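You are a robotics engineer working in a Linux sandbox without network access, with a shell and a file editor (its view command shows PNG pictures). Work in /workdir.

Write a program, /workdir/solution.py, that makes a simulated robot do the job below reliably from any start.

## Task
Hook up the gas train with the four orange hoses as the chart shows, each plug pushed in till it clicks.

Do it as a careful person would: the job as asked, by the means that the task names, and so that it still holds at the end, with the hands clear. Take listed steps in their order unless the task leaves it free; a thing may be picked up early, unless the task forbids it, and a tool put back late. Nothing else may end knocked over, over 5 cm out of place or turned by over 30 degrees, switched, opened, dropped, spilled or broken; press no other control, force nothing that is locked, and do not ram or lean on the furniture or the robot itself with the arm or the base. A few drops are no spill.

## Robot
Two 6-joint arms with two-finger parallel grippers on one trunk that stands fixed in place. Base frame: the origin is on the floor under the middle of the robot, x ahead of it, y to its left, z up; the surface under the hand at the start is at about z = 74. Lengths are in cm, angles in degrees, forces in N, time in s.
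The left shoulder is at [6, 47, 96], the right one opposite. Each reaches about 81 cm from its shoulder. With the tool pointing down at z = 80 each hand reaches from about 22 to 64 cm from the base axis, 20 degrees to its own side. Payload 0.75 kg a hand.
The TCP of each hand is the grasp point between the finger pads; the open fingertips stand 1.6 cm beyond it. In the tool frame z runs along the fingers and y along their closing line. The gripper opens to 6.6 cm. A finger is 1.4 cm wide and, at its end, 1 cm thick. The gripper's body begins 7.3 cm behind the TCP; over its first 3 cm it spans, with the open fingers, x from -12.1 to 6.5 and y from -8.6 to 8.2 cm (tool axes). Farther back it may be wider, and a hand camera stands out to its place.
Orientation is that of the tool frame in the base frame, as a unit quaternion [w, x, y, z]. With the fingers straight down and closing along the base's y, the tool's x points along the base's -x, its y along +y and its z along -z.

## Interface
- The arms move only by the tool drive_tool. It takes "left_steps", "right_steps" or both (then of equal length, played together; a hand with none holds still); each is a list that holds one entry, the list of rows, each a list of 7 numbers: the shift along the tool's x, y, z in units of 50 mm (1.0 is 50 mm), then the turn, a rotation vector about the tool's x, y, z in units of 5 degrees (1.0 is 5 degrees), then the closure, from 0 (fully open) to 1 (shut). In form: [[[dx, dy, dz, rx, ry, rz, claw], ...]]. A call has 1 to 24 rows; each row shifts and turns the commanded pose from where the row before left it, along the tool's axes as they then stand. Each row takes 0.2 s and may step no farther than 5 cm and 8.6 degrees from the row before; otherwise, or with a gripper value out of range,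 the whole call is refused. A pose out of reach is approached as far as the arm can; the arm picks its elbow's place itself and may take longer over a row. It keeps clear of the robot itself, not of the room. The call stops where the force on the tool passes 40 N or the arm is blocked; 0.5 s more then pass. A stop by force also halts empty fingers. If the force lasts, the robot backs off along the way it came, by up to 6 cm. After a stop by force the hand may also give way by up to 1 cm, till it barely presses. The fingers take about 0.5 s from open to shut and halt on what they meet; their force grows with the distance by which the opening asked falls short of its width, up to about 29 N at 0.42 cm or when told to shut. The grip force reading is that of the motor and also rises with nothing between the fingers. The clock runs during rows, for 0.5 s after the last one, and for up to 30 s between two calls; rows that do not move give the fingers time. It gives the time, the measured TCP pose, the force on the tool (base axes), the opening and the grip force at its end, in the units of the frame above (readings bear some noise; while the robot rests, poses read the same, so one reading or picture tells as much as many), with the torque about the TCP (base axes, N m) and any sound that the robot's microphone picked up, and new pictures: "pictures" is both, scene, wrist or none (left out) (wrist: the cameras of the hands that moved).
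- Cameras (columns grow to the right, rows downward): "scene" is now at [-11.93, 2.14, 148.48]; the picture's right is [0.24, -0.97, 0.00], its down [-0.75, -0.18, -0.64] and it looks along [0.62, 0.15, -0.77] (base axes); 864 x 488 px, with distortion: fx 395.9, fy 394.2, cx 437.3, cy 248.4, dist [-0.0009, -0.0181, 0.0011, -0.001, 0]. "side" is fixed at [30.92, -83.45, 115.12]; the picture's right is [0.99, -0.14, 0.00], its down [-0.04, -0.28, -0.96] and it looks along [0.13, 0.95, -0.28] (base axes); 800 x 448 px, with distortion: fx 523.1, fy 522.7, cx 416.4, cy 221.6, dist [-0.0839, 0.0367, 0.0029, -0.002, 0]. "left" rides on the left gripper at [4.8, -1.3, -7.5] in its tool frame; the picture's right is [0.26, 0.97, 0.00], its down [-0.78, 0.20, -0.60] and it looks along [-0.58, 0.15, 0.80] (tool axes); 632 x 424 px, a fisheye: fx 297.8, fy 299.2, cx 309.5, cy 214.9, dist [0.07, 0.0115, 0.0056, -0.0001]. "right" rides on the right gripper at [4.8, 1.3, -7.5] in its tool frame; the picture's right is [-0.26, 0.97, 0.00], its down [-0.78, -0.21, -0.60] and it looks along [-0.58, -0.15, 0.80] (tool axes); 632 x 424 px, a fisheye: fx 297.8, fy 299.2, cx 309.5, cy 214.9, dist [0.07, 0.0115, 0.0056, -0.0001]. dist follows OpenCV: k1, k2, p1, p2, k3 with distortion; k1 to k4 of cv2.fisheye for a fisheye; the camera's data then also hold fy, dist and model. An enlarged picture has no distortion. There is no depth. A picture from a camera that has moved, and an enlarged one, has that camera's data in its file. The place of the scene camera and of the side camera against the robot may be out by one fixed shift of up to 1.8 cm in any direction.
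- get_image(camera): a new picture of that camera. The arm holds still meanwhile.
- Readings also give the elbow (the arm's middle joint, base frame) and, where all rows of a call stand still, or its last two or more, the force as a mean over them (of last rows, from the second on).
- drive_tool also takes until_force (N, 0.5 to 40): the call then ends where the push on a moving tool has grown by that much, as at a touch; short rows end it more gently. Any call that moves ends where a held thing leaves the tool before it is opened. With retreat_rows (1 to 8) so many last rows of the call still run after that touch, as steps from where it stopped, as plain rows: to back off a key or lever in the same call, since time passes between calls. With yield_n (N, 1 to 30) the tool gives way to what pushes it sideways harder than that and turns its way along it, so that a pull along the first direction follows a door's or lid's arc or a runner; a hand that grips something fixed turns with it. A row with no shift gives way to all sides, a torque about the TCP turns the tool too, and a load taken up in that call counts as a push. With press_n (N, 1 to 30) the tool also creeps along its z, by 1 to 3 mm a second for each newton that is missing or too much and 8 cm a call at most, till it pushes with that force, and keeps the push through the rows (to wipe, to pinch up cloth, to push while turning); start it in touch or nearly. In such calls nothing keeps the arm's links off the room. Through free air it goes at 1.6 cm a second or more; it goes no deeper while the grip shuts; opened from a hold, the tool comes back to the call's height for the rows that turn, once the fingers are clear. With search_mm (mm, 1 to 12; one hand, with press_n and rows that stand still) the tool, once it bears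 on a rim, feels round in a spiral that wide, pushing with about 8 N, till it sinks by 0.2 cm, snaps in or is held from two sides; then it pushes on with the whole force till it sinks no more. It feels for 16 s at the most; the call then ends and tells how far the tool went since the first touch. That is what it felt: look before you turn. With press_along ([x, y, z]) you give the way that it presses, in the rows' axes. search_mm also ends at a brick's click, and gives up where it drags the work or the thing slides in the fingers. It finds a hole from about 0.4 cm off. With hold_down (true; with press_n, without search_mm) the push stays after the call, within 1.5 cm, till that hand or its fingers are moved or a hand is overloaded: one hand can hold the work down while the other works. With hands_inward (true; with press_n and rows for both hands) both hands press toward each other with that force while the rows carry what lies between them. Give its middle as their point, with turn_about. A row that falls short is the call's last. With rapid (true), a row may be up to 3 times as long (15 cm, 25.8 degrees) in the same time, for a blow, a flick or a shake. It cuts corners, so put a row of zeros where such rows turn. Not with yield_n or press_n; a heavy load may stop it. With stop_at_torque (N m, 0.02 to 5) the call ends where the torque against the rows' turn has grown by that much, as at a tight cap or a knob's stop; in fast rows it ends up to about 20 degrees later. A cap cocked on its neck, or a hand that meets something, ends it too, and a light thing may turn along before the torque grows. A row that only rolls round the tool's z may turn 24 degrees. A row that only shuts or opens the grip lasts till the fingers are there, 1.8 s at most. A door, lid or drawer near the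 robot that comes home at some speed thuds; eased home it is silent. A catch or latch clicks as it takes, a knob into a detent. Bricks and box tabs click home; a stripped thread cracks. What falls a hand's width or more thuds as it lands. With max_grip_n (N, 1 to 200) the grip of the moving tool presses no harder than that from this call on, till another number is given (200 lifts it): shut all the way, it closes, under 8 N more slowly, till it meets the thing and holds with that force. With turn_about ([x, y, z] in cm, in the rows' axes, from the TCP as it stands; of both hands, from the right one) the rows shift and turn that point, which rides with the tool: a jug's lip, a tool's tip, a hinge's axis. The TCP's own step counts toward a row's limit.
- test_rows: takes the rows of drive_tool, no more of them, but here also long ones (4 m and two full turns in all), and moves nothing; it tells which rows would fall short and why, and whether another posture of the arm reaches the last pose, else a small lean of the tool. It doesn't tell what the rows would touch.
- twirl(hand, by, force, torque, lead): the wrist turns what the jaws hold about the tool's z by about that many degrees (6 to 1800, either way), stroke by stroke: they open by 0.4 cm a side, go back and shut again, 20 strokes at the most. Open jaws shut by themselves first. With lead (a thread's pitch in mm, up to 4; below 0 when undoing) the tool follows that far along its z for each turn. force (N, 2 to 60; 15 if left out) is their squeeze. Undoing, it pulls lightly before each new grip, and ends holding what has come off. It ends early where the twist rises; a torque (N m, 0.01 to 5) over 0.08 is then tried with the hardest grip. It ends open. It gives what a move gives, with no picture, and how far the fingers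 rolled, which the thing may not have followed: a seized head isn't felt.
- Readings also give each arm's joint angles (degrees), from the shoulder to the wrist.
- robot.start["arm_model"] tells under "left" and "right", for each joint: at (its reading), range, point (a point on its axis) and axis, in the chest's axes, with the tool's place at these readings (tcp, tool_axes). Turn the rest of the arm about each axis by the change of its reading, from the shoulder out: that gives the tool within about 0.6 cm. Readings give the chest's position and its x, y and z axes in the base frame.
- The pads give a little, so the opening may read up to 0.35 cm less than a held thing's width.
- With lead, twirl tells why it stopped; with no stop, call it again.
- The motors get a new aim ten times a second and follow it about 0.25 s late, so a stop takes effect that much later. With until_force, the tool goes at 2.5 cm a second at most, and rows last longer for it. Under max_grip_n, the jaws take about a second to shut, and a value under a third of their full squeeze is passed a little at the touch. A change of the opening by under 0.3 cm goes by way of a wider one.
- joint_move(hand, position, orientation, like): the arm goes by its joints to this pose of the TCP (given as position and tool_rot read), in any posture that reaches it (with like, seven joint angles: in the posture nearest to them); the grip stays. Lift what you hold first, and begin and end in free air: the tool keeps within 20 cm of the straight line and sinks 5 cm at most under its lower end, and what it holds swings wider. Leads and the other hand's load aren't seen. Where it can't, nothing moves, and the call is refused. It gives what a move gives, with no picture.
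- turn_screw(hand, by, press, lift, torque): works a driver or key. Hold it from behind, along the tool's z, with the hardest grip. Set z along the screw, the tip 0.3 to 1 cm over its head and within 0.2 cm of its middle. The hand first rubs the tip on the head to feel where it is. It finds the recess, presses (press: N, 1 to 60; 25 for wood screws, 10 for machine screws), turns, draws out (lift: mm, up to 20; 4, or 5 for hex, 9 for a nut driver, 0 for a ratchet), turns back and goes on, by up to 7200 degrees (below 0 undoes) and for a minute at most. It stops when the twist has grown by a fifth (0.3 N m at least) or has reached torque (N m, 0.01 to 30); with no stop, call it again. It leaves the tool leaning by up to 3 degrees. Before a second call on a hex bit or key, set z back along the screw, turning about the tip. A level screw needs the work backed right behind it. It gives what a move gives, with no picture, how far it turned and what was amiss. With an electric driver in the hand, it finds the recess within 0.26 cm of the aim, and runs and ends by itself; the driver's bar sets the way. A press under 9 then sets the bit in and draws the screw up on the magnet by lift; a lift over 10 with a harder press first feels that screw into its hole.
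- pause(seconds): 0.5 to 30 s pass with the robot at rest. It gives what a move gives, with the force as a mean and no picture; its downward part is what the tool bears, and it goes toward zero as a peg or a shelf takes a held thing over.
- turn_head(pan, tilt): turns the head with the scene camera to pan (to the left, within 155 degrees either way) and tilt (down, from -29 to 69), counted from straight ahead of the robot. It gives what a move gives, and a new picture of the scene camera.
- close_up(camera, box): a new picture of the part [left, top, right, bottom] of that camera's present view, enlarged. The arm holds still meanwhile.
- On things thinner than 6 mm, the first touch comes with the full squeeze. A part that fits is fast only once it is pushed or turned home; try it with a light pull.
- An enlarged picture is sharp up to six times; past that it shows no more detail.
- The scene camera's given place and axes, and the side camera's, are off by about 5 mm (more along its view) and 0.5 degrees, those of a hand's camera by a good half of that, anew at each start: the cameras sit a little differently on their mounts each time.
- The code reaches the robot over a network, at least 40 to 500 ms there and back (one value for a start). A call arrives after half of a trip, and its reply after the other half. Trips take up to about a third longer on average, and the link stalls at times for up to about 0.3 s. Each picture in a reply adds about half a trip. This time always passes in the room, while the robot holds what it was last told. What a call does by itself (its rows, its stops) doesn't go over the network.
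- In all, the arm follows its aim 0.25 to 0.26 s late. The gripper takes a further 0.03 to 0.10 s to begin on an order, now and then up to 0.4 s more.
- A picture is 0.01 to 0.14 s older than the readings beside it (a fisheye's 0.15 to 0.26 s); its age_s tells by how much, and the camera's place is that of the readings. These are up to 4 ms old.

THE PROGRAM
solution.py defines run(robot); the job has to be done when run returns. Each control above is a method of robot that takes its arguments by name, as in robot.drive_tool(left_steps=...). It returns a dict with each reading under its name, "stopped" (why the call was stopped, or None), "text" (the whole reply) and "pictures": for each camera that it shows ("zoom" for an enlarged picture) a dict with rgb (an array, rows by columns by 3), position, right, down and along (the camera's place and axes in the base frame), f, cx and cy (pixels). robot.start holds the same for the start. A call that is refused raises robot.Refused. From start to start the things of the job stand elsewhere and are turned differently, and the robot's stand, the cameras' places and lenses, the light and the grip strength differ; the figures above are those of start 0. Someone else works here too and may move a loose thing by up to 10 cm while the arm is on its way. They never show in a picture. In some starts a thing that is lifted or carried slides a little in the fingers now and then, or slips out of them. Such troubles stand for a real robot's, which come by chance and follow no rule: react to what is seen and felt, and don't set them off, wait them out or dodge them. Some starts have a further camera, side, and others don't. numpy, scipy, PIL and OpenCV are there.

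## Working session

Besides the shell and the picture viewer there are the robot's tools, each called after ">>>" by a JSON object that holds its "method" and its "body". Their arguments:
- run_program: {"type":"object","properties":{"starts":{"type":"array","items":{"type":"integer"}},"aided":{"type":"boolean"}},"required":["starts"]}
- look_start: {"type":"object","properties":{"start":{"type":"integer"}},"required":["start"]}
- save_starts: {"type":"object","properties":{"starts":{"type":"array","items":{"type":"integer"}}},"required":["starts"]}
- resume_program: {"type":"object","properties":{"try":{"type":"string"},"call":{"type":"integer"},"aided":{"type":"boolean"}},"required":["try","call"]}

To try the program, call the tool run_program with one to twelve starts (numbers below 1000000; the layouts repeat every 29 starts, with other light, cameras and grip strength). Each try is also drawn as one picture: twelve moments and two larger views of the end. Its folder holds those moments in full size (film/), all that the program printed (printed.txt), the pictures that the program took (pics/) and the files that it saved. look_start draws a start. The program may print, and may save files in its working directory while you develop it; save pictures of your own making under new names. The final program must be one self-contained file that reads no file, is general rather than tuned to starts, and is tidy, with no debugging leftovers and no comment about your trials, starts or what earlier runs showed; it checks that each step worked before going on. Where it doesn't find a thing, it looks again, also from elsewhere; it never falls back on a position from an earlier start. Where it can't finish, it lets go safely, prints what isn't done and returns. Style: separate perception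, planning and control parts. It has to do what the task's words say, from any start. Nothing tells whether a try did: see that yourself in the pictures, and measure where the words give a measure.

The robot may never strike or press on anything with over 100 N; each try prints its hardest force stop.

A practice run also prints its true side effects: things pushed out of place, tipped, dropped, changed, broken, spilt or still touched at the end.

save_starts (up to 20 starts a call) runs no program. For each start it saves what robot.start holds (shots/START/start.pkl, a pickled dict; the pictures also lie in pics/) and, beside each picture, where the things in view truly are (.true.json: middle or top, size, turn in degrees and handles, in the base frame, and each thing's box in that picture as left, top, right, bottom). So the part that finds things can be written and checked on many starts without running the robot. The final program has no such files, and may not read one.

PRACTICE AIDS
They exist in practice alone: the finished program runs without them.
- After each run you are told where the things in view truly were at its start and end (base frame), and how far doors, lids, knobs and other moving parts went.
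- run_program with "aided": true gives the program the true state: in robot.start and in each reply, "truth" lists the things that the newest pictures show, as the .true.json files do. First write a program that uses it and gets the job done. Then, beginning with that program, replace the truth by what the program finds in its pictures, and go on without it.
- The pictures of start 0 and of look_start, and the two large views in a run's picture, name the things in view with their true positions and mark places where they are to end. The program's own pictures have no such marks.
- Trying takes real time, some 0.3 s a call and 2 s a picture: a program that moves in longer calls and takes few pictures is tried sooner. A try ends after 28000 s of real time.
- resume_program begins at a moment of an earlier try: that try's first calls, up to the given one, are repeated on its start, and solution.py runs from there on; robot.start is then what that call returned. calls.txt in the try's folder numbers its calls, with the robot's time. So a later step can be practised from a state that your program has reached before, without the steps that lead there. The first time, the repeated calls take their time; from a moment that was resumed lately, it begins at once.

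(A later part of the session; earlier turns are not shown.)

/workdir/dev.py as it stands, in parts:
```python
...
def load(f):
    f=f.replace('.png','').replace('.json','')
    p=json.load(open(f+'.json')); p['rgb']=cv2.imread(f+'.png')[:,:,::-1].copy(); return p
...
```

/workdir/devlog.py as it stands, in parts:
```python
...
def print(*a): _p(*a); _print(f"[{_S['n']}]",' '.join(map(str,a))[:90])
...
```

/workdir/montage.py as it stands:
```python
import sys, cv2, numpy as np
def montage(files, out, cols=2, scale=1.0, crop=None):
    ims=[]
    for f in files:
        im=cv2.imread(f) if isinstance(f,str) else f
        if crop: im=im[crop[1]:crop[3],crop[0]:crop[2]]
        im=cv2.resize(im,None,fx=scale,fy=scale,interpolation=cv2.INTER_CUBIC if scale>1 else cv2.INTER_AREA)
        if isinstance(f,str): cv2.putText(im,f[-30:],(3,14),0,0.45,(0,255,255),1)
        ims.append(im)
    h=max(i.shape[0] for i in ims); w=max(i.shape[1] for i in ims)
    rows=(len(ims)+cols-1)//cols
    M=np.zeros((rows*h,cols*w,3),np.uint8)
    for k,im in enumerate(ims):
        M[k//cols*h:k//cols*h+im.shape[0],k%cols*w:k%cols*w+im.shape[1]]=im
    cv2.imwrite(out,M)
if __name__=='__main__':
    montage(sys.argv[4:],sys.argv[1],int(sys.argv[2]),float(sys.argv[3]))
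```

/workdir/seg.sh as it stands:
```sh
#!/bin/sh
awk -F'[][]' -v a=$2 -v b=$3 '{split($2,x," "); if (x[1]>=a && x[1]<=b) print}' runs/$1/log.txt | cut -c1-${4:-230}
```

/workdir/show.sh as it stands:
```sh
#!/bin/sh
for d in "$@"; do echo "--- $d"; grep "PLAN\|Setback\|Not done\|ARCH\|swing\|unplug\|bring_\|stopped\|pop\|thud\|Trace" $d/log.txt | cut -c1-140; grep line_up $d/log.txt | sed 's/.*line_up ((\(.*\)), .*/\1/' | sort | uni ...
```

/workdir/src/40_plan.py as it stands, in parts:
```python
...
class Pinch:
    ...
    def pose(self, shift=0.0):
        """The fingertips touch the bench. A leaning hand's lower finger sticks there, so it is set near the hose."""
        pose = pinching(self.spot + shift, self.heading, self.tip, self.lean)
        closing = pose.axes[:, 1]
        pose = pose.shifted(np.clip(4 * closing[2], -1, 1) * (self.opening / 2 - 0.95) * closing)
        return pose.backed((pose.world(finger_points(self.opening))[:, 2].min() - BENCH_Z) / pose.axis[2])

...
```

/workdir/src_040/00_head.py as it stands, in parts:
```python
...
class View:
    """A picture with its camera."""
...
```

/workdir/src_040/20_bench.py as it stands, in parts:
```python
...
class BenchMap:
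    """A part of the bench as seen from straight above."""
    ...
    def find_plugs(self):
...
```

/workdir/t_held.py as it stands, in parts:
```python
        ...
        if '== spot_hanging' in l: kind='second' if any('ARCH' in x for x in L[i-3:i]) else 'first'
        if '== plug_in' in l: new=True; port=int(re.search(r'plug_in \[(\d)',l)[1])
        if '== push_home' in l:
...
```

>>> {"method": "run_program", "body": {"starts": [319,320,321,322,323,324,325,326,327,328,329,330]}}

```text
start 319: the program ran to its end; ended at 975 s after 427 calls; force stops 0; side effects: none; picture: runs/043_start319/film.png
truly, at the start (base frame, cm): orange hose middle [45.3, 0.4, 74.4]; hose plug middle [45.4, 15.9, 74.7], turned 180.0 degrees; hose plug middle [45.3, -15.1, 74.7], turned 180.0 degrees; orange hose middle [42.2, -7.0, 74.4]; hose plug middle [39.5, 8.3, 74.7], turned -170.0 degrees; hose plug middle [44.9, -22.2, 74.7], turned -170.0 degrees; orange hose middle [29.7, 0.0, 74.4]; hose plug middle [26.2, 15.1, 74.7], turned -170.0 degrees; hose plug middle [34.7, -14.5, 74.7], turned -157.0 degrees; orange hose middle [32.3, -9.2, 74.8]; hose plug middle [38.8, 4.8, 75.3], turned 158.0 degrees; hose plug middle [26.6, -23.7, 74.9], turned 159.0 degrees; ampoule case middle [38.5, 42.0, 74.9], turned -10.0 degrees
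truly, at the end (base frame, cm): orange hose middle [52.1, -21.0, 99.1]; hose plug middle [52.5, -16.0, 90.8], turned 121.0 degrees; hose plug middle [52.6, -25.0, 90.9], turned -36.0 degrees; orange hose middle [52.0, -7.7, 99.1]; hose plug middle [52.5, -4.0, 90.8], turned 67.0 degrees; hose plug middle [52.5, -12.0, 90.9], turned 2.0 degrees; orange hose middle [52.5, 6.8, 98.7]; hose plug middle [52.4, 12.0, 90.8], turned 2.0 degrees; hose plug middle [52.5, 0.0, 90.8], turned 130.0 degrees; orange hose middle [51.7, 14.7, 98.6]; hose plug middle [52.5, 21.0, 90.8], turned 63.0 degrees; hose plug middle [52.5, 8.0, 90.8], turned -18.0 degrees; ampoule case middle [38.5, 42.0, 74.9], turned -10.0 degrees; brown mailer right inner wall middle [39.7, 51.4, 74.1], turned to 0.0 degrees (shut 90.0, open 0.0); brown mailer right front ear middle [31.6, 58.7, 74.1], turned to -0.0 degrees (shut 90.0, open 0.0); brown mailer right wall top middle [39.7, 54.5, 74.1], turned to 0.0 degrees (shut 90.0, open 0.0)
truly, parts that move: brown mailer right inner wall turns from 90 (shut) to 0 (open) degrees: 0 at the start, 0 to 0 on the way, 0 at the end; brown mailer right front ear turns from 90 (shut) to 0 (open) degrees: -0 at the start, -0 to -0 on the way, -0 at the end; brown mailer right wall top turns from 90 (shut) to 0 (open) degrees: 0 at the start, 0 to 0 on the way, 0 at the end; brown mailer right outer wall turns from 90 (shut) to 0 (open) degrees: -0 at the start, -0 to -0 on the way, -0 at the end

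start 320: the program ran to its end; ended at 1037 s after 437 calls; force stops 0; side effects: none; picture: runs/043_start320/film.png
truly, at the start (base frame, cm): orange hose middle [43.3, 5.5, 74.4]; hose plug middle [43.1, 20.9, 74.7], turned -178.0 degrees; hose plug middle [42.9, -10.0, 74.7], turned 178.0 degrees; orange hose middle [36.3, 6.2, 74.9]; hose plug middle [36.9, 21.6, 74.7], turned -1.0 degrees; hose plug middle [34.1, -9.1, 74.7], turned -10.0 degrees; orange hose middle [38.9, -7.3, 74.8]; hose plug middle [34.6, 7.6, 74.8], turned 21.0 degrees; hose plug middle [42.9, -22.3, 74.8], turned 16.0 degrees; orange hose middle [36.7, -7.4, 74.8]; hose plug middle [42.4, 6.8, 74.8], turned -14.0 degrees; hose plug middle [27.8, -19.9, 74.7], turned -40.0 degrees; ampoule case middle [38.5, 47.0, 74.9], turned -10.0 degrees
truly, at the end (base frame, cm): orange hose middle [51.9, -15.9, 99.0]; hose plug middle [52.4, -11.0, 90.8], turned 81.0 degrees; hose plug middle [52.6, -20.1, 90.8], turned 2.0 degrees; orange hose middle [52.4, 11.1, 98.8]; hose plug middle [52.5, 17.0, 90.8], turned 59.0 degrees; hose plug middle [52.5, 5.0, 90.8], turned 21.0 degrees; orange hose middle [51.8, 19.1, 98.7]; hose plug middle [52.5, 26.0, 91.1], turned 2.0 degrees; hose plug middle [52.5, 13.0, 90.8], turned -78.0 degrees; orange hose middle [52.1, -2.7, 99.1]; hose plug middle [52.5, 1.0, 90.8], turned 76.0 degrees; hose plug middle [52.5, -7.1, 90.8], turned -41.0 degrees; ampoule case middle [38.5, 47.0, 74.9], turned -10.0 degrees; brown mailer right inner wall middle [39.8, 56.3, 74.1], turned to 0.0 degrees (shut 90.0, open 0.0); brown mailer right wall top middle [39.8, 59.5, 74.1], turned to 0.0 degrees (shut 90.0, open 0.0); brown mailer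 right front ear middle [31.6, 63.6, 74.1], turned to -0.0 degrees (shut 90.0, open 0.0)
truly, parts that move: brown mailer right inner wall turns from 90 (shut) to 0 (open) degrees: 0 at the start, 0 to 0 on the way, 0 at the end; brown mailer right wall top turns from 90 (shut) to 0 (open) degrees: 0 at the start, 0 to 0 on the way, 0 at the end; brown mailer right front ear turns from 90 (shut) to 0 (open) degrees: -0 at the start, -0 to -0 on the way, -0 at the end
[174] Setback: the hand met something

start 321: the program ran to its end; ended at 977 s after 450 calls; force stops 0; side effects: none; picture: runs/043_start321/film.png
truly, at the start (base frame, cm): orange hose middle [35.3, -11.6, 74.7]; hose plug middle [37.3, 3.8, 74.8], turned 175.0 degrees; hose plug middle [32.8, -26.9, 74.8], turned 170.0 degrees; orange hose middle [30.0, -3.1, 74.9]; hose plug middle [31.3, 12.3, 74.8], turned 177.0 degrees; hose plug middle [27.3, -18.3, 74.8], turned 162.0 degrees; orange hose middle [34.6, -21.3, 74.4]; hose plug middle [28.8, -6.9, 74.7], turned -157.0 degrees; hose plug middle [40.2, -35.8, 74.7], turned -159.0 degrees; orange hose middle [28.1, -14.2, 74.4]; hose plug middle [25.8, 1.1, 74.7], turned -171.0 degrees; hose plug middle [30.5, -29.5, 74.7], turned -171.0 degrees; ampoule case middle [33.5, 37.0, 74.9], turned -10.0 degrees; new cartridge middle [55.0, -60.0, 77.0], turned -90.0 degrees
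truly, at the end (base frame, cm): orange hose middle [47.0, 1.5, 98.8]; hose plug middle [47.4, 7.0, 90.9], turned 18.0 degrees; hose plug middle [47.6, -5.0, 90.9], turned 129.0 degrees; orange hose middle [47.2, 9.7, 98.7]; hose plug middle [47.5, 16.0, 90.8], turned 58.0 degrees; hose plug middle [47.5, 3.0, 90.8], turned 9.0 degrees; orange hose middle [47.0, -12.6, 98.9]; hose plug middle [47.4, -9.0, 90.9], turned 71.0 degrees; hose plug middle [47.6, -17.0, 90.8], turned 120.0 degrees; orange hose middle [46.9, -25.2, 99.0]; hose plug middle [47.4, -21.0, 90.9], turned 74.0 degrees; hose plug middle [47.5, -30.0, 90.8], turned -10.0 degrees; ampoule case middle [33.5, 37.0, 74.9], turned -10.0 degrees; brown mailer right inner wall middle [34.8, 46.3, 74.1], turned to 0.0 degrees (shut 90.0, open 0.0); brown mailer right wall top middle [34.8, 49.5, 74.1], turned to 0.0 degrees (shut 90.0, open 0.0); brown mailer right front ear middle [26.6, 53.6, 74.1], turned to -0.0 degrees (shut 90.0, open 0.0)
truly, parts that move: brown mailer right inner wall turns from 90 (shut) to 0 (open) degrees: 0 at the start, 0 to 0 on the way, 0 at the end; brown mailer right wall top turns from 90 (shut) to 0 (open) degrees: 0 at the start, 0 to 0 on the way, 0 at the end; brown mailer right front ear turns from 90 (shut) to 0 (open) degrees: -0 at the start, -0 to -0 on the way, -0 at the end; brown mailer right outer wall turns from 90 (shut) to 0 (open) degrees: -0 at the start, -0 to -0 on the way, -0 at the end
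[246] The hanging plug was badly gripped.
[259] The hanging plug was badly gripped.

start 322: the program ran to its end; ended at 966 s after 460 calls; force stops 0; side effects: none; picture: runs/043_start322/film.png
truly, at the start (base frame, cm): orange hose middle [44.3, 11.5, 74.4]; hose plug middle [45.2, 27.0, 74.7], turned 177.0 degrees; hose plug middle [43.4, -4.0, 74.7], turned 177.0 degrees; orange hose middle [39.1, 3.2, 74.4]; hose plug middle [39.0, 18.7, 74.7], turned -179.0 degrees; hose plug middle [39.4, -12.3, 74.7], turned -179.0 degrees; orange hose middle [34.0, 5.2, 74.4]; hose plug middle [33.3, 20.7, 74.7], turned -178.0 degrees; hose plug middle [34.6, -10.3, 74.7], turned -178.0 degrees; orange hose middle [28.5, 5.8, 74.4]; hose plug middle [29.2, 21.3, 74.7], turned 177.0 degrees; hose plug middle [27.9, -9.6, 74.7], turned 177.0 degrees; ampoule case middle [38.5, 47.0, 74.9], turned -10.0 degrees
truly, at the end (base frame, cm): orange hose middle [52.3, 19.2, 98.8]; hose plug middle [52.5, 26.0, 91.0], turned -1.0 degrees; hose plug middle [52.6, 13.0, 90.8], turned -45.0 degrees; orange hose middle [52.9, 10.3, 98.7]; hose plug middle [52.6, 17.1, 90.9], turned -115.0 degrees; hose plug middle [52.5, 5.0, 90.8], turned 49.0 degrees; orange hose middle [51.8, -3.5, 99.1]; hose plug middle [52.5, 1.1, 91.0], turned 4.0 degrees; hose plug middle [52.4, -7.0, 90.8], turned -67.0 degrees; orange hose middle [52.2, -15.1, 99.0]; hose plug middle [52.5, -11.0, 90.8], turned 65.0 degrees; hose plug middle [52.5, -20.0, 90.8], turned -21.0 degrees; ampoule case middle [38.5, 47.0, 74.9], turned -10.0 degrees; brown mailer right inner wall middle [39.8, 56.3, 74.1], turned to 0.0 degrees (shut 90.0, open 0.0); brown mailer right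 wall top middle [39.8, 59.5, 74.1], turned to 0.0 degrees (shut 90.0, open 0.0); brown mailer right front ear middle [31.6, 63.6, 74.1], turned to -0.0 degrees (shut 90.0, open 0.0)
truly, parts that move: brown mailer right inner wall turns from 90 (shut) to 0 (open) degrees: 0 at the start, 0 to 0 on the way, 0 at the end; brown mailer right wall top turns from 90 (shut) to 0 (open) degrees: 0 at the start, 0 to 0 on the way, 0 at the end; brown mailer right front ear turns from 90 (shut) to 0 (open) degrees: -0 at the start, -0 to -0 on the way, -0 at the end
[243] The hanging plug was missed.
[347] The hanging plug was badly gripped.
[393] Setback: the hand met something

start 323: the program ran to its end; ended at 1373 s after 570 calls; force stops 0; side effects: none; picture: runs/043_start323/film.png
truly, at the start (base frame, cm): orange hose middle [44.4, 10.8, 74.4]; hose plug middle [44.8, 26.3, 74.7], turned 178.0 degrees; hose plug middle [44.0, -4.7, 74.7], turned 178.0 degrees; orange hose middle [40.2, -1.4, 74.4]; hose plug middle [40.9, 14.1, 74.7], turned 178.0 degrees; hose plug middle [39.4, -16.9, 74.7], turned 177.0 degrees; orange hose middle [39.3, 6.9, 74.7]; hose plug middle [38.2, 22.4, 74.7], turned -179.0 degrees; hose plug middle [41.9, -8.3, 74.8], turned -166.0 degrees; orange hose middle [32.2, -2.8, 74.4]; hose plug middle [32.3, 12.7, 74.7], turned 180.0 degrees; hose plug middle [32.4, -18.3, 74.7], turned -179.0 degrees; ampoule case middle [38.5, 47.0, 74.9], turned -10.0 degrees
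truly, at the end (base frame, cm): orange hose middle [51.8, 19.1, 98.7]; hose plug middle [52.5, 26.0, 90.9], turned 4.0 degrees; hose plug middle [52.5, 13.0, 90.8], turned -96.0 degrees; orange hose middle [52.0, -15.3, 99.0]; hose plug middle [52.5, -11.0, 90.8], turned 70.0 degrees; hose plug middle [52.5, -20.0, 90.8], turned 1.0 degrees; orange hose middle [52.0, -3.0, 99.1]; hose plug middle [52.4, 1.0, 90.8], turned -149.0 degrees; hose plug middle [52.6, -7.1, 90.8], turned -128.0 degrees; orange hose middle [52.3, 11.1, 98.8]; hose plug middle [52.5, 17.0, 90.8], turned 65.0 degrees; hose plug middle [52.5, 5.0, 90.9], turned 3.0 degrees; ampoule case middle [38.5, 47.0, 74.9], turned -10.0 degrees; brown mailer right inner wall middle [39.8, 56.3, 74.1], turned to 0.0 degrees (shut 90.0, open 0.0); brown mailer right wall top middle [39.8, 59.5, 74.1], turned to 0.0 degrees (shut 90.0, open 0.0); brown mailer right front ear middle [31.6, 63.6, 74.1], turned to -0.0 degrees (shut 90.0, open 0.0)
truly, parts that move: brown mailer right inner wall turns from 90 (shut) to 0 (open) degrees: 0 at the start, 0 to 0 on the way, 0 at the end; brown mailer right wall top turns from 90 (shut) to 0 (open) degrees: 0 at the start, 0 to 0 on the way, 0 at the end; brown mailer right front ear turns from 90 (shut) to 0 (open) degrees: -0 at the start, -0 to -0 on the way, -0 at the end
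[321] The hanging plug was badly gripped.

start 324: the program ran to its end; ended at 854 s after 405 calls; force stops 0; side effects: none; picture: runs/043_start324/film.png
truly, at the start (base frame, cm): orange hose middle [38.9, -1.9, 74.4]; hose plug middle [38.0, 13.5, 74.7], turned -177.0 degrees; hose plug middle [39.7, -17.4, 74.7], turned -177.0 degrees; orange hose middle [35.5, -12.4, 74.4]; hose plug middle [35.1, 3.1, 74.7], turned -178.0 degrees; hose plug middle [36.1, -27.9, 74.7], turned -178.0 degrees; orange hose middle [26.8, -0.1, 74.4]; hose plug middle [23.7, 15.1, 74.7], turned -171.0 degrees; hose plug middle [31.4, -14.9, 74.7], turned -160.0 degrees; orange hose middle [29.6, -20.3, 74.4]; hose plug middle [24.9, -5.5, 74.7], turned -163.0 degrees; hose plug middle [34.7, -34.9, 74.7], turned -161.0 degrees; ampoule case middle [33.5, 37.0, 74.9], turned -10.0 degrees
truly, at the end (base frame, cm): orange hose middle [47.0, -12.3, 98.9]; hose plug middle [47.4, -9.0, 90.9], turned 6.0 degrees; hose plug middle [47.6, -17.1, 90.8], turned 120.0 degrees; orange hose middle [47.8, 9.7, 98.7]; hose plug middle [47.5, 16.0, 90.9], turned 60.0 degrees; hose plug middle [47.5, 3.0, 90.8], turned -14.0 degrees; orange hose middle [47.2, -24.9, 98.9]; hose plug middle [47.4, -21.0, 90.8], turned 29.0 degrees; hose plug middle [47.6, -30.0, 90.8], turned 110.0 degrees; orange hose middle [46.5, 1.2, 98.7]; hose plug middle [47.5, 7.0, 90.9], turned -113.0 degrees; hose plug middle [47.4, -5.0, 90.8], turned -37.0 degrees; ampoule case middle [33.5, 37.0, 74.9], turned -10.0 degrees; brown mailer right inner wall middle [34.8, 46.3, 74.1], turned to 0.0 degrees (shut 90.0, open 0.0); brown mailer right wall top middle [34.8, 49.5, 74.1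], turned to 0.0 degrees (shut 90.0, open 0.0); brown mailer right front ear middle [26.6, 53.6, 74.1], turned to -0.0 degrees (shut 90.0, open 0.0)
truly, parts that move: brown mailer right inner wall turns from 90 (shut) to 0 (open) degrees: 0 at the start, 0 to 0 on the way, 0 at the end; brown mailer right wall top turns from 90 (shut) to 0 (open) degrees: 0 at the start, 0 to 0 on the way, 0 at the end; brown mailer right front ear turns from 90 (shut) to 0 (open) degrees: -0 at the start, -0 to -0 on the way, -0 at the end; brown mailer right outer wall turns from 90 (shut) to 0 (open) degrees: -0 at the start, -0 to -0 on the way, -0 at the end

start 325: the program ran to its end; ended at 1389 s after 617 calls; force stops 0; side effects: none; picture: runs/043_start325/film.png
truly, at the start (base frame, cm): orange hose middle [41.7, 7.8, 74.4]; hose plug middle [39.7, 23.2, 74.7], turned -173.0 degrees; hose plug middle [43.7, -7.6, 74.7], turned -173.0 degrees; orange hose middle [40.2, -6.9, 74.4]; hose plug middle [38.6, 8.6, 74.7], turned -174.0 degrees; hose plug middle [41.9, -22.3, 74.7], turned -174.0 degrees; orange hose middle [35.5, -10.4, 74.4]; hose plug middle [34.9, 5.1, 74.7], turned -178.0 degrees; hose plug middle [36.0, -25.9, 74.7], turned -178.0 degrees; orange hose middle [28.1, -14.7, 74.4]; hose plug middle [27.7, 0.8, 74.7], turned -178.0 degrees; hose plug middle [28.5, -30.2, 74.7], turned -178.0 degrees; ampoule case middle [38.5, 42.0, 74.9], turned -10.0 degrees
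truly, at the end (base frame, cm): orange hose middle [41.6, 7.8, 74.4]; hose plug middle [39.7, 23.2, 74.7], turned -174.0 degrees; hose plug middle [43.7, -7.6, 74.7], turned -173.0 degrees; orange hose middle [52.1, 6.2, 98.8]; hose plug middle [52.5, 12.0, 90.8], turned 112.0 degrees; hose plug middle [52.5, 0.0, 90.8], turned -47.0 degrees; orange hose middle [51.4, 14.5, 98.5]; hose plug middle [52.5, 21.0, 90.9], turned 6.0 degrees; hose plug middle [52.5, 8.0, 90.8], turned -77.0 degrees; orange hose middle [51.7, -7.8, 99.0]; hose plug middle [52.4, -4.0, 90.8], turned 70.0 degrees; hose plug middle [52.5, -12.0, 90.8], turned 3.0 degrees; ampoule case middle [38.5, 42.0, 74.9], turned -10.0 degrees; brown mailer right inner wall middle [39.8, 51.3, 74.1], turned to 0.0 degrees (shut 90.0, open 0.0); brown mailer right front ear middle [31.6, 58.6, 74.1], turned to -0.0 degrees (shut 90.0, open 0.0); brown mailer right wall top middle [39.8, 54.5, 74.1], turned to 0.0 degrees (shut 90.0, open 0.0)
truly, parts that move: brown mailer right inner wall turns from 90 (shut) to 0 (open) degrees: 0 at the start, 0 to 0 on the way, 0 at the end; brown mailer right front ear turns from 90 (shut) to 0 (open) degrees: -0 at the start, -0 to -0 on the way, -0 at the end; brown mailer right wall top turns from 90 (shut) to 0 (open) degrees: 0 at the start, 0 to 0 on the way, 0 at the end; brown mailer right outer wall turns from 90 (shut) to 0 (open) degrees: -0 at the start, -0 to -0 on the way, -0 at the end
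[221] The hanging plug was missed.
[241] The hanging plug was missed.
[285] Setback: the hose is no longer where it lay
[298] Setback: the hose is no longer where it lay
[405] Setback: the hose is no longer where it lay
[418] Setback: the hose is no longer where it lay
[431] Setback: the hose is no longer where it lay
[444] Setback: the hose is no longer where it lay
[457] Setback: the hose is no longer where it lay
[470] Setback: the hose is no longer where it lay
[483] Setback: the hose is no longer where it lay
[496] Setback: the hose is no longer where it lay
[509] Setback: the hose is no longer where it lay
[522] Setback: the hose is no longer where it lay
[535] Setback: the hose is no longer where it lay
[548] Setback: the hose is no longer where it lay
[561] Setback: the hose is no longer where it lay
[574] Setback: the hose is no longer where it lay
[587] Setback: the hose is no longer where it lay
[600] Setback: the hose is no longer where it lay
[613] Setback: the hose is no longer where it lay
[617] Not done: the white port of the dryer is not joined to the red port of the bubbler.

start 326: the program ran to its end; ended at 1122 s after 429 calls; force stops 0; side effects: none; picture: runs/043_start326/film.png
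truly, at the start (base frame, cm): orange hose middle [44.1, 8.2, 74.4]; hose plug middle [43.0, 23.6, 74.7], turned -176.0 degrees; hose plug middle [45.2, -7.3, 74.7], turned -176.0 degrees; orange hose middle [38.7, 7.4, 74.4]; hose plug middle [37.4, 22.9, 74.7], turned -172.0 degrees; hose plug middle [38.4, -8.0, 74.7], turned 175.0 degrees; orange hose middle [32.1, 0.7, 74.7]; hose plug middle [35.2, 15.9, 74.8], turned 168.0 degrees; hose plug middle [29.4, -14.5, 74.8], turned 170.0 degrees; orange hose middle [31.4, -5.2, 74.4]; hose plug middle [22.4, 7.4, 73.9], turned -144.0 degrees; hose plug middle [40.5, -17.8, 74.7], turned -143.0 degrees
truly, at the end (base frame, cm): orange hose middle [52.0, 19.2, 98.7]; hose plug middle [52.5, 26.0, 90.8], turned -4.0 degrees; hose plug middle [52.5, 13.0, 90.8], turned -95.0 degrees; orange hose middle [51.9, -15.6, 99.0]; hose plug middle [52.4, -11.0, 90.9], turned 72.0 degrees; hose plug middle [52.5, -20.0, 90.8], turned 6.0 degrees; orange hose middle [51.9, -3.4, 99.1]; hose plug middle [52.5, 1.1, 90.8], turned 44.0 degrees; hose plug middle [52.5, -7.0, 90.8], turned -90.0 degrees; orange hose middle [52.3, 10.9, 98.8]; hose plug middle [52.5, 17.0, 90.9], turned -98.0 degrees; hose plug middle [52.4, 5.0, 90.9], turned -15.0 degrees; ampoule case middle [38.5, 47.0, 74.9], turned -10.0 degrees; brown mailer right inner wall middle [39.8, 56.3, 74.1], turned to 0.0 degrees (shut 90.0, open 0.0); brown mailer right wall top middle [39.8, 59.5, 74.1], turned to 0.0 degrees (shut 90.0, open 0.0); brown mailer right front ear middle [31.6, 63.6, 74.1], turned to -0.0 degrees (shut 90.0, open 0.0)
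truly, parts that move: brown mailer right inner wall turns from 90 (shut) to 0 (open) degrees: 0 at the start, 0 to 0 on the way, 0 at the end; brown mailer right wall top turns from 90 (shut) to 0 (open) degrees: 0 at the start, 0 to 0 on the way, 0 at the end; brown mailer right front ear turns from 90 (shut) to 0 (open) degrees: -0 at the start, -0 to -0 on the way, -0 at the end

start 327: the program ran to its end; ended at 913 s after 434 calls; force stops 0; side effects: none; picture: runs/043_start327/film.png
truly, at the start (base frame, cm): orange hose middle [43.6, 6.8, 74.7]; hose plug middle [44.9, 22.2, 74.8], turned 177.0 degrees; hose plug middle [41.9, -8.6, 74.8], turned 174.0 degrees; orange hose middle [43.2, -6.3, 74.4]; hose plug middle [41.1, 9.1, 74.7], turned -172.0 degrees; hose plug middle [45.0, -21.7, 74.7], turned -175.0 degrees; orange hose middle [39.6, 0.9, 74.4]; hose plug middle [39.5, 16.4, 74.7], turned 175.0 degrees; hose plug middle [41.8, -14.3, 74.7], turned -168.0 degrees; orange hose middle [31.2, -6.7, 74.4]; hose plug middle [29.8, 8.7, 74.7], turned -174.0 degrees; hose plug middle [32.6, -22.1, 74.7], turned -175.0 degrees; ampoule case middle [38.5, 42.0, 74.9], turned -10.0 degrees
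truly, at the end (base frame, cm): orange hose middle [52.1, -7.3, 99.0]; hose plug middle [52.4, -4.0, 90.8], turned 13.0 degrees; hose plug middle [52.6, -12.0, 90.8], turned 121.0 degrees; orange hose middle [52.3, -20.2, 99.0]; hose plug middle [52.5, -15.9, 90.9], turned 62.0 degrees; hose plug middle [52.5, -25.0, 90.8], turned 1.0 degrees; orange hose middle [51.7, 14.1, 98.6]; hose plug middle [52.5, 21.0, 90.8], turned -3.0 degrees; hose plug middle [52.5, 8.0, 90.8], turned -99.0 degrees; orange hose middle [52.2, 6.2, 98.8]; hose plug middle [52.4, 12.0, 90.9], turned 62.0 degrees; hose plug middle [52.5, 0.0, 90.8], turned -19.0 degrees; ampoule case middle [38.5, 42.0, 74.9], turned -10.0 degrees; brown mailer right inner wall middle [39.8, 51.3, 74.1], turned to 0.0 degrees (shut 90.0, open 0.0); brown mailer right front ear middle [31.6, 58.6, 74.1], turned to -0.0 degrees (shut 90.0, open 0.0); brown mailer right wall top middle [39.8, 54.5, 74.1], turned to 0.0 degrees (shut 90.0, open 0.0)
truly, parts that move: brown mailer right inner wall turns from 90 (shut) to 0 (open) degrees: 0 at the start, 0 to 0 on the way, 0 at the end; brown mailer right front ear turns from 90 (shut) to 0 (open) degrees: -0 at the start, -0 to -0 on the way, -0 at the end; brown mailer right wall top turns from 90 (shut) to 0 (open) degrees: 0 at the start, 0 to 0 on the way, 0 at the end; brown mailer right outer wall turns from 90 (shut) to 0 (open) degrees: -0 at the start, -0 to -0 on the way, -0 at the end

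start 328: the program ran to its end; ended at 903 s after 433 calls; force stops 0; side effects: none; picture: runs/043_start328/film.png
truly, at the start (base frame, cm): orange hose middle [37.3, 16.7, 74.4]; hose plug middle [37.7, 32.2, 74.7], turned 179.0 degrees; hose plug middle [37.0, 1.2, 74.7], turned 179.0 degrees; orange hose middle [34.3, 8.6, 74.4]; hose plug middle [35.2, 24.1, 74.7], turned 177.0 degrees; hose plug middle [33.5, -6.9, 74.7], turned 177.0 degrees; orange hose middle [31.5, 2.0, 74.4]; hose plug middle [30.8, 17.5, 74.7], turned -177.0 degrees; hose plug middle [32.3, -13.4, 74.7], turned -177.0 degrees; orange hose middle [26.5, 0.9, 74.4]; hose plug middle [27.1, 16.4, 74.7], turned 178.0 degrees; hose plug middle [26.0, -14.6, 74.7], turned 178.0 degrees; ampoule case middle [33.5, 52.0, 74.9], turned -10.0 degrees
truly, at the end (base frame, cm): orange hose middle [47.2, -9.7, 98.9]; hose plug middle [47.4, -6.0, 90.8], turned 13.0 degrees; hose plug middle [47.6, -15.0, 90.8], turned 125.0 degrees; orange hose middle [47.2, 2.2, 99.0]; hose plug middle [47.5, 6.0, 90.8], turned 61.0 degrees; hose plug middle [47.5, -2.1, 90.9], turned 12.0 degrees; orange hose middle [47.1, 15.6, 98.8]; hose plug middle [47.5, 22.0, 90.9], turned -2.0 degrees; hose plug middle [47.5, 10.0, 90.8], turned -96.0 degrees; orange hose middle [47.3, 24.2, 98.7]; hose plug middle [47.5, 31.0, 90.8], turned -113.0 degrees; hose plug middle [47.5, 18.0, 90.8], turned -35.0 degrees; ampoule case middle [33.5, 52.0, 74.9], turned -10.0 degrees; pressure plate middle [45.0, -51.0, 75.1], turned -90.0 degrees; brown mailer right inner wall middle [34.8, 61.3, 74.1], turned to 0.0 degrees (shut 90.0, open 0.0); brown mailer right wall top middle [34.8, 64.5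, 74.1], turned to 0.0 degrees (shut 90.0, open 0.0)
truly, parts that move: brown mailer right inner wall turns from 90 (shut) to 0 (open) degrees: 0 at the start, 0 to 0 on the way, 0 at the end; brown mailer right wall top turns from 90 (shut) to 0 (open) degrees: 0 at the start, 0 to 0 on the way, 0 at the end; brown mailer right outer wall turns from 90 (shut) to 0 (open) degrees: -0 at the start, -0 to -0 on the way, -0 at the end; brown mailer right front ear turns from 90 (shut) to 0 (open) degrees: -0 at the start, -0 to -0 on the way, -0 at the end
[343] The hanging plug was badly gripped.

start 329: the program ran to its end; ended at 1058 s after 497 calls; force stops 0; side effects: none; picture: runs/043_start329/film.png
truly, at the start (base frame, cm): orange hose middle [39.7, 17.9, 74.4]; hose plug middle [40.1, 33.4, 74.7], turned 179.0 degrees; hose plug middle [39.4, 2.4, 74.7], turned 179.0 degrees; orange hose middle [34.9, 14.9, 74.4]; hose plug middle [34.2, 30.4, 74.7], turned -178.0 degrees; hose plug middle [35.6, -0.6, 74.7], turned -178.0 degrees; orange hose middle [37.0, 8.1, 74.4]; hose plug middle [36.0, 23.6, 74.7], turned -176.0 degrees; hose plug middle [37.9, -7.4, 74.7], turned -176.0 degrees; orange hose middle [23.5, 7.3, 74.4]; hose plug middle [23.9, 22.8, 74.7], turned 179.0 degrees; hose plug middle [23.1, -8.2, 74.7], turned 179.0 degrees
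truly, at the end (base frame, cm): orange hose middle [47.5, 24.6, 98.6]; hose plug middle [47.5, 31.0, 90.8], turned -50.0 degrees; hose plug middle [47.5, 18.0, 90.8], turned 4.0 degrees; orange hose middle [47.0, -10.5, 99.0]; hose plug middle [47.4, -6.0, 90.8], turned 78.0 degrees; hose plug middle [47.5, -15.0, 90.9], turned 8.0 degrees; orange hose middle [47.0, 2.6, 98.9]; hose plug middle [47.4, 6.0, 90.8], turned 37.0 degrees; hose plug middle [47.6, -2.0, 90.8], turned 126.0 degrees; orange hose middle [47.8, 15.5, 98.7]; hose plug middle [47.5, 22.0, 90.8], turned -95.0 degrees; hose plug middle [47.5, 10.0, 90.8], turned -6.0 degrees; ampoule case middle [33.5, 52.0, 74.9], turned -10.0 degrees; pressure plate middle [45.0, -51.0, 75.1], turned -90.0 degrees; brown mailer right inner wall middle [34.8, 61.3, 74.1], turned to 0.0 degrees (shut 90.0, open 0.0); brown mailer right wall top middle [34.8, 64.5, 74.1], turned to 0.0 degrees (shut 90.0, open 0.0)
truly, parts that move: brown mailer right inner wall turns from 90 (shut) to 0 (open) degrees: 0 at the start, 0 to 0 on the way, 0 at the end; brown mailer right wall top turns from 90 (shut) to 0 (open) degrees: 0 at the start, 0 to 0 on the way, 0 at the end; brown mailer right outer wall turns from 90 (shut) to 0 (open) degrees: -0 at the start, -0 to -0 on the way, -0 at the end; brown mailer right front ear turns from 90 (shut) to 0 (open) degrees: -0 at the start, -0 to -0 on the way, -0 at the end
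[19] Setback: the fingers did not close well on one hose
[150] The hanging plug was badly gripped.
[387] The hanging plug was missed.

start 330: the program ran to its end; ended at 1084 s after 448 calls; force stops 0; side effects: none; picture: runs/043_start330/film.png
truly, at the start (base frame, cm): orange hose middle [44.9, 7.1, 74.4]; hose plug middle [44.7, 22.6, 74.7], turned -179.0 degrees; hose plug middle [45.2, -8.4, 74.7], turned -179.0 degrees; orange hose middle [40.8, -1.0, 74.4]; hose plug middle [40.0, 14.5, 74.7], turned -177.0 degrees; hose plug middle [41.6, -16.4, 74.7], turned -177.0 degrees; orange hose middle [36.0, 10.6, 74.4]; hose plug middle [35.5, 26.1, 74.7], turned -178.0 degrees; hose plug middle [36.5, -4.9, 74.7], turned -178.0 degrees; orange hose middle [30.4, 3.6, 74.4]; hose plug middle [32.9, 18.9, 74.7], turned 171.0 degrees; hose plug middle [28.1, -11.7, 74.7], turned 171.0 degrees
truly, at the end (base frame, cm): orange hose middle [51.8, 19.1, 98.7]; hose plug middle [52.5, 26.0, 90.8], turned 61.0 degrees; hose plug middle [52.5, 13.0, 90.9], turned -93.0 degrees; orange hose middle [52.2, -15.5, 99.0]; hose plug middle [52.5, -11.0, 90.8], turned 75.0 degrees; hose plug middle [52.5, -20.0, 90.9], turned 13.0 degrees; orange hose middle [52.2, -2.6, 98.9]; hose plug middle [52.5, 1.0, 90.8], turned 62.0 degrees; hose plug middle [52.6, -7.0, 90.9], turned 128.0 degrees; orange hose middle [52.3, 11.0, 98.8]; hose plug middle [52.4, 17.0, 90.8], turned 77.0 degrees; hose plug middle [52.5, 5.0, 90.8], turned 2.0 degrees; ampoule case middle [38.5, 47.0, 74.9], turned -10.0 degrees; brown mailer right inner wall middle [39.8, 56.3, 74.1], turned to 0.0 degrees (shut 90.0, open 0.0); brown mailer right wall top middle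 [39.8, 59.5, 74.1], turned to 0.0 degrees (shut 90.0, open 0.0); brown mailer right front ear middle [31.6, 63.6, 74.1], turned to -0.0 degrees (shut 90.0, open 0.0)
truly, parts that move: brown mailer right inner wall turns from 90 (shut) to 0 (open) degrees: 0 at the start, 0 to 0 on the way, 0 at the end; brown mailer right wall top turns from 90 (shut) to 0 (open) degrees: 0 at the start, 0 to 0 on the way, 0 at the end; brown mailer right front ear turns from 90 (shut) to 0 (open) degrees: -0 at the start, -0 to -0 on the way, -0 at the end
[10] Setback: the hose is no longer where it lay
```

```bash
cd /workdir; sed -i "s/if '== plug_in' in l:/if '== plug_in [' in l:/" t_held.py; python3 t_held.py 043 | grep -v "^03\|^040\|^041"; ./show.sh runs/043_start320; ./seg.sh 043_start325 272 300 220
```

```text
first 48 held [0.18 0.13 0.69] [0.16 0.21 0.15] tilt [-0.71  0.27] [3.73 0.97] first try ok 0.9
second 46 held [0.25 0.08 0.75] [0.19 0.19 0.15] tilt [-1.04  0.24] [3.62 0.79] first try ok 0.7
ahead -1 0.25 146 {'ok': 101, 'top': 42, 'wedge': 3} pushes 7.3 F [12. 15. 24.]
ahead 0.25 0.4 104 {'ok': 86, 'top': 15, 'wedge': 3} pushes 7.7 F [12. 16. 26.]
ahead 0.4 0.55 133 {'ok': 109, 'top': 22, 'wedge': 2} pushes 7.4 F [12. 15. 22.]
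ahead 0.55 0.7 109 {'ok': 89, 'top': 19, 'wedge': 1} pushes 7.6 F [12.  14.2 19. ]
ahead 0.7 0.85 77 {'ok': 54, 'top': 22, 'wedge': 1} pushes 7.8 F [12.  14.7 21. ]
ahead 0.85 1.0 28 {'ok': 13, 'top': 14, 'wedge': 1} pushes 7.6 F [12. 13. 15.]
ahead 1.0 2 13 {'ok': 8, 'top': 1, 'wedge': 4} pushes 8.0 F [13.5 16.3 17. ]
along -1 0.3 23 {'ok': 12, 'top': 8, 'wedge': 3} pushes 8.3 F [11.5 20.2 26. ]
along 0.3 0.45 62 {'ok': 50, 'top': 8, 'wedge': 4} pushes 7.3 F [12. 15. 17.]
along 0.45 0.6 133 {'ok': 111, 'top': 19, 'wedge': 3} pushes 7.5 F [12. 14. 24.]
along 0.6 0.75 215 {'ok': 158, 'top': 55, 'wedge': 2} pushes 7.4 F [12. 14. 20.]
along 0.75 0.9 126 {'ok': 101, 'top': 23, 'wedge': 2} pushes 7.6 F [12. 15. 21.]
along 0.9 2 51 {'ok': 28, 'top': 22, 'wedge': 1} pushes 7.8 F [13. 16. 22.]
depth at snap [1.06 1.17 1.3  1.45 1.52 1.98] before [0.72 0.82 0.94 1.18 1.3  1.43]
043_start321 [432  second 6 r ok [0.26 0.73 0.88] [5. 4.] [ 1. -1.] 1.59 [0.7  0.83 0.87 0.96 1.05 1.1  1.19 1.24 1.98] [5, 4, 7, 9, 11, 14, 14, 17, 12]
043_start323 [ 46  first 3 r wedge [0.23 0.05 0.56] [1. 0.] [ 2. -0.] 1.56 [0.75 0.81 0.92 1.1  1.36 1.37 1.37 1.39 1.4  1.4  1.42 1.38] [6, 8, 10, 9, 14, 16, 19, 21, 21, 25, 26, 3]
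043_start323 [ 76  first 3 r wedge [0.13 0.05 0.59] [-6.  1.] [-5. -0.] 1.47 [0.53 0.74 0.75 0.77 0.78 0.8  0.83 0.86 0.89 0.93 0.96 0.98] [6, 8, 11, 13, 14, 17, 18, 20, 22, 25, 26, 29]
043_start325 [ 78  second 1 l wedge [0.53 0.1  0.61] [5. 0.] [3. 0.] 1.5 [0.48 0.67 0.68 0.71 0.76 0.8  0.84 0.89 0.93 0.95 0.99 1.04] [5, 7, 10, 11, 13, 16, 16, 18, 21, 23, 26, 26]
043_start326 [288  second 6 r ok [0.43 0.   0.74] [ 1. -1.] [ 2. -0.] 1.5 [0.6  0.75 0.81 0.85 0.91 0.98 1.03 1.07 1.28 1.36] [4, 5, 7, 8, 12, 15, 16, 17, 18, 20]
043_start327 [ 77  second 1 l ok [ 0.49 -0.2   0.9 ] [-1.  1.] [4. 0.] 1.46 [0.51 0.65 0.68 0.79 0.82 0.84 0.88 0.91 1.24] [6, 9, 11, 14, 16, 19, 20, 20, 22]
--- runs/043_start320
[  3     5s] PLAN (1, 3) right heading 20 arch 132.0 pinch [37.01 14.96 74.37] long 23.5 hd -88 tip 0 lean 0 open 2.8 cpu 1.9
[ 57   135s] ARCH 111
[ 57   135s] == swing_forward [3, 'left', -10, 20]
[ 75   182s] ARCH 135
[111   268s] PLAN (0, 2) left heading 5 arch -120.0 pinch [ 41.45 -17.73  74.37] long 23.5 hd 102 tip 0 lean -8 open 2.8 cpu 3.6
[168   405s] ARCH -96
[168   405s] == swing_forward [0, 'left', 40, -5]
[174   425s] Setback: the hand met something
[180   436s] ARCH -90
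[180   436s] == swing_forward [0, 'left', 40, -10]
[200   488s] ARCH -129
[233   559s] PLAN (4, 5) right heading 10 arch 132.0 pinch [39.43 -3.86 74.37] long 19.5 hd -112 tip 15 lean 8 open 1.9 cpu 1.8
[293   701s] ARCH 114
[328   783s] PLAN (6, 7) right heading 0 arch 125.0 pinch [43.49  9.05 74.37] long 18.5 hd -104 tip 0 lean 13 open 2.8 cpu 1.6
[386   914s] ARCH 111
[386   914s] == swing_forward [7, 'right', -25, 5]
[404   960s] ARCH 141
      8 0.22, 0.0;
[272   658s]     l [52.97  9.47 91.  ] F[ 2 -1 14] w1.61 q[ 52  41  72 -58  57 100] 
[273   660s]     l [52.97  9.45 91.01] F[-2  2  0] w1.61 q[ 52  41  71 -58  58 100] 
[274   661s]     l [53.03  9.42 91.02] F[-1  1  1] w2.68 q[ 52  41  71 -58  57 100] 
[275   664s]     l [48.2   8.47 94.44] F[ 5 -7 -1] w2.68 q[ 58  35  76 -57  63 100] 
[276   669s]     l [ 28.03  42.4  104.1 ] F[ 3 -2  1] w2.68 q[ 11 -26 118   1  87  11] 
[278   671s] OPEN [4, 5, 6, 7]
[278   671s] == begin_link []
[278   671s] find_hoses [([[27.4, 0.2], [28.0, -30.4]], 0.05), ([[39.6, 22.4], [43.3, -7.9]], 0.15)]
[278   671s] PLAN (4, 5) right heading 5 arch 130.0 pinch [40.18 16.96 74.37] long 23.5 hd -77 tip 0 lean 8 open 2.8 cpu 2.5
[278   671s] == pinch_hose []
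[279   679s]     l [37.18 22.13 92.47] F[-3  4  0] w2.74 q[ 42  10 104  -7  62 -31] 
[280   681s]     l [37.82 21.47 90.4 ] F[ 0 -1  2] w2.74 q[ 42  12 105  -7  57 -31] 
[281   681s] shift_from (None, [array([38.27, 22.6 ])])
[282   683s]     l [37.94 18.74 89.87] F[-4  4 -1] w2.74 q[ 44  16 100  -7  59 -29] 
[283   683s] shift_from (None, [array([38.  , 22.55])])
[284   686s]     l [37.37 25.09 89.5 ] F[ 4 -4 -1] w2.74 q[ 38   9 111  -7  55 -35] 
[285   686s] shift_from (None, [])
[285   686s] Setback: the hose is no longer where it lay
[285   686s] == recover [1]
[286   688s]     l [37.35 25.12 89.49] F[ 3 -3  0] w2.74 q[ 38   9 111  -7  55 -35] 
[287   690s]     l [36.36 25.53 96.13] F[-1  0 -3] w2.74 q[ 38   3 106  -6  67 -36] 
[288   694s]     l [ 28.04  42.53 104.09] F[ 4 -1  1] w2.74 q[ 11 -26 118   1  87  10] 
[289   695s]     l [ 28.01  42.89 103.94] F[1 0 2] w2.74 q[ 11 -26 119   0  87  10] 
[291   696s] OPEN [4, 5, 6, 7]
[291   696s] == begin_link []
[291   696s] find_hoses [([[28.0, -30.4], [27.4, 0.2]], 0.06), ([[39.6, 22.4], [43.2, -7.9]], 0.17)]
[291   696s] PLAN (4, 5) right heading 5 arch 130.0 pinch [39.77 18.88 74.37] long 25.5 hd -80 tip 0 lean 13 open 2.8 cpu 3.5
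[291   696s] == pinch_hose []
[292   707s]     l [35.71 22.66 91.2 ] F[-4  3  0] w2.74 q[ 45   7 111 -13  56 -29] 
[293   708s]     l [36.38 22.08 89.27] F[0 0 2] w2.74 q[ 44  10 111 -13  52 -29] 
[294   708s] shift_from (None, [array([38.39, 22.88])])
[295   710s]     l [36.63 19.24 88.82] F[-3  4  0] w2.74 q[ 47  15 106 -13  54 -26] 
[296   710s] shift_from (None, [array([38.05, 22.91])])
[297   713s]     l [35.99 25.67 88.61] F[ 3 -4 -2] w2.74 q[ 41   7 117 -13  50 -32] 
[298   713s] shift_from (None, [array([38.94, 23.  ])])
[298   713s] Setback: the hose is no longer where it lay
[298   713s] == recover [1]
[299   715s]     l [35.98 25.69 88.61] F[ 4 -4 -1] w2.74 q[ 41   7 117 -13  50 -32] 
[300   717s]     l [34.44 25.82 94.99] F[ 1  0 -2] w2.74 q[ 42  -1 113 -12  62 -32] 
```

```bash
cd /workdir && rm -f v/a.png; cat > t_sf.py <<'EOF'
from dev import *
d='runs/043_start325/pics/'
fs=[f for f in sorted(glob.glob(d+'*_left.png')) if 275<int(f.split('/')[-1][:3])<310]; print(fs)
out=[]
for f in fs[:3]:
    v=View(load(f)); m=BenchMap(v,np.array([39.6,22.4])-13,np.array([39.6,22.4])+13,74.75)
    P=m.find_plugs(); print(f,[(p.point,p.axis) for p in P], v.pose.point)
    out+=[v.rgb[:,:,::-1].copy(), np.ascontiguousarray(m.rgb[::-1,::-1,::-1].astype(np.uint8)), (np.dstack([m.dark,m.orange*0.5,m.orange])[::-1,::-1]*255).astype(np.uint8)]
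montage(out,'v/a.png',3,0.9)
EOF
python3 t_sf.py;  ./seg.sh 043_start320 158 200 200 | grep -v "sight\|Port"
```

```text
[]
[158   388s]     l [51.84 24.65 91.91] F[1 0 9] w1.56 q[ 39  18 112 -86  35 113] 
[159   389s]     l [51.89 24.65 91.81] F[2 1 9] w1.56 q[ 39  18 112 -85  35 113] 
[160   390s]     l [51.86 24.64 91.56] F[ 6 -1  8] w1.56 q[ 39  18 112 -85  34 113] 
[161   392s]     l [51.8  24.65 91.38] F[ 5 -1 10] w1.56 q[ 39  19 112 -85  35 113] ['heard: snap']
[162   393s]     l [51.79 24.64 91.36] F[ 4  0 15] w1.56 q[ 39  19 112 -84  35 112] 
[163   395s]     l [51.81 24.66 91.39] F[-7  4  4] w1.56 q[ 39  19 112 -84  35 112] 
[164   396s]     l [51.82 24.65 91.27] F[-4  2  0] w2.65 q[ 39  19 112 -84  35 112] 
[165   399s]     l [46.55 24.17 94.97] F[ 4 -3 -2] w2.65 q[ 45   9 118 -76  41 107] 
[166   404s]     l [ 28.07  42.87 103.91] F[ 3 -2  1] w2.65 q[ 10 -26 119   0  86  10] 
[168   405s] OPEN [4, 5, 6, 7]
[168   405s] == finish_link [0, 2]
[168   405s] ARCH -96
[168   405s] == swing_forward [0, 'left', 40, -5]
[169   413s]     l [45.51 19.29 96.32] F[-3  4  0] w2.65 q[ 56  29  86 -60  82 114] 
[170   414s]     l [46.73 19.9  95.68] F[ 0 -1  2] w2.65 q[ 54  30  86 -61  80 115] 
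[171   414s] PlugFinder find [52.71 24.47 91.04] [ 0.01  0.05 -1.  ] s0.48 d[ 0.98  0.18 -0.1 ] 
[171   414s] == take_plug [40]
[172   420s]     l [49.46 21.7  93.82] F[-3  2  2] w2.66 q[ 50  32  87 -63  76 115] 
[173   420s] PlugFinder find [52.72 24.72 91.03] [ 0.1   0.17 -0.98] s0.43 d[ 0.02  0.25 -0.01] 
[174   425s]     l [51.66 23.04 92.91] F[-13   1  12] w2.77 q[ 47  33  87 -66  72 116] 
[174   425s] Setback: the hand met something
[174   425s] == recover [1]
[175   426s]     l [51.71 23.06 92.92] F[-14   1  11] w2.75 q[ 47  33  87 -66  72 116] 
[176   428s]     l [48.21 21.15 94.01] F[ 0  1 -4] w2.67 q[ 52  32  86 -62  79 115] 
[177   434s]     l [ 28.04  42.73 103.86] F[ 3 -1  1] w2.67 q[ 11 -25 119   0  87  11] 
[178   435s]     l [ 27.97  42.9  103.87] F[-1  0  2] w2.67 q[ 11 -25 119   0  87  10] 
[180   436s] OPEN [4, 5, 6, 7]
[180   436s] == finish_link [0, 2]
[180   436s] ARCH -90
[180   436s] == swing_forward [0, 'left', 40, -10]
[181   444s]     l [45.32 19.5  95.61] F[-3  6  0] w2.67 q[ 56  30  87 -60  82 114] 
[182   445s]     l [46.58 20.09 94.84] F[ 1 -2  2] w2.67 q[ 54  30  87 -61  80 115] 
[183   445s] PlugFinder find [52.63 24.26 91.06] [-0.    0.04 -1.  ] s0.49 d[ 0.91 -0.03 -0.07] 
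[183   445s] == take_plug [40]
[184   451s]     l [49.28 21.78 93.79] F[-3  4  2] w2.67 q[ 50  32  87 -63  76 115] 
[185   451s] PlugFinder find [52.68 24.55 91.03] [ 0.04  0.08 -1.  ] s0.45 d[ 0.05  0.29 -0.03] 
[186   456s]     l [52.29 23.94 92.07] F[-4  1  4] w2.71 q[ 46  34  87 -66  71 116] 
[187   456s] PlugFinder find [52.55 24.55 91.01] [ 0.33  0.45 -0.83] s0.42 d[-0.14 -0.   -0.02] 
[188   461s]     l [52.08 24.39 91.97] F[-15   6   6] w1.47 q[ 46  34  87 -65  72 116] 
[189   463s]     l [51.85 24.37 91.91] F[-14   1   9] w1.42 q[ 46  30  96 -71  64 116] 
[190   466s]     l [51.68 24.35 91.83] F[-17   4   9] w1.41 q[ 45  26 103 -78  56 116] 
[191   468s]     l [51.64 24.42 91.75] F[-22   4  11] w1.41 q[ 43  22 109 -86  47 118] 
[192   470s]     l [51.69 24.5  91.64] F[-24   6  12] w1.41 q[ 40  19 115 -97  38 122] 
[193   472s]     l [51.88 24.6  91.37] F[-24   8  11] w1.41 q[  36   17  119 -115   28  130] 
[194   475s]     l [51.86 24.6  91.35] F[-16   7  17] w1.39 q[  36   17  119 -115   28  130] 
[195   477s]     l [52.02 24.61 91.28] F[-26   8  12] w1.39 q[  35   17  119 -118   27  133] 
[196   478s]     l [52.26 24.61 91.01] F[-4  2  2] w2.67 q[  35   18  119 -118   27  133] 
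[197   481s]     l [46.76 25.53 94.13] F[ 4 -3 -3] w2.67 q[  39    6  128 -108   29  126] 
[198   486s]     l [ 27.85  42.89 103.34] F[ 1 -1 -1] w2.67 q[ 11 -25 120   0  87  11] 
[200   488s] OPEN [2, 4, 5, 6, 7]
[200   488s] == finish_link [0, 2]
[200   488s] ARCH -129
[200   488s] == catch_plug [20]
[200   488s] == spot_hanging_plug [20]Traceback (most recent call last):
  File "/workdir/t_sf.py", line 9, in <module>
    montage(out,'v/a.png',3,0.9)
    ~~~~~~~^^^^^^^^^^^^^^^^^^^^^
  File "/workdir/montage.py", line 10, in montage
    h=max(i.shape[0] for i in ims); w=max(i.shape[1] for i in ims)
ValueError: max() iterable argument is empty
```

View /workdir/v/a.png

```text
The path /workdir/v/a.png does not exist. Please provide a valid path.
```

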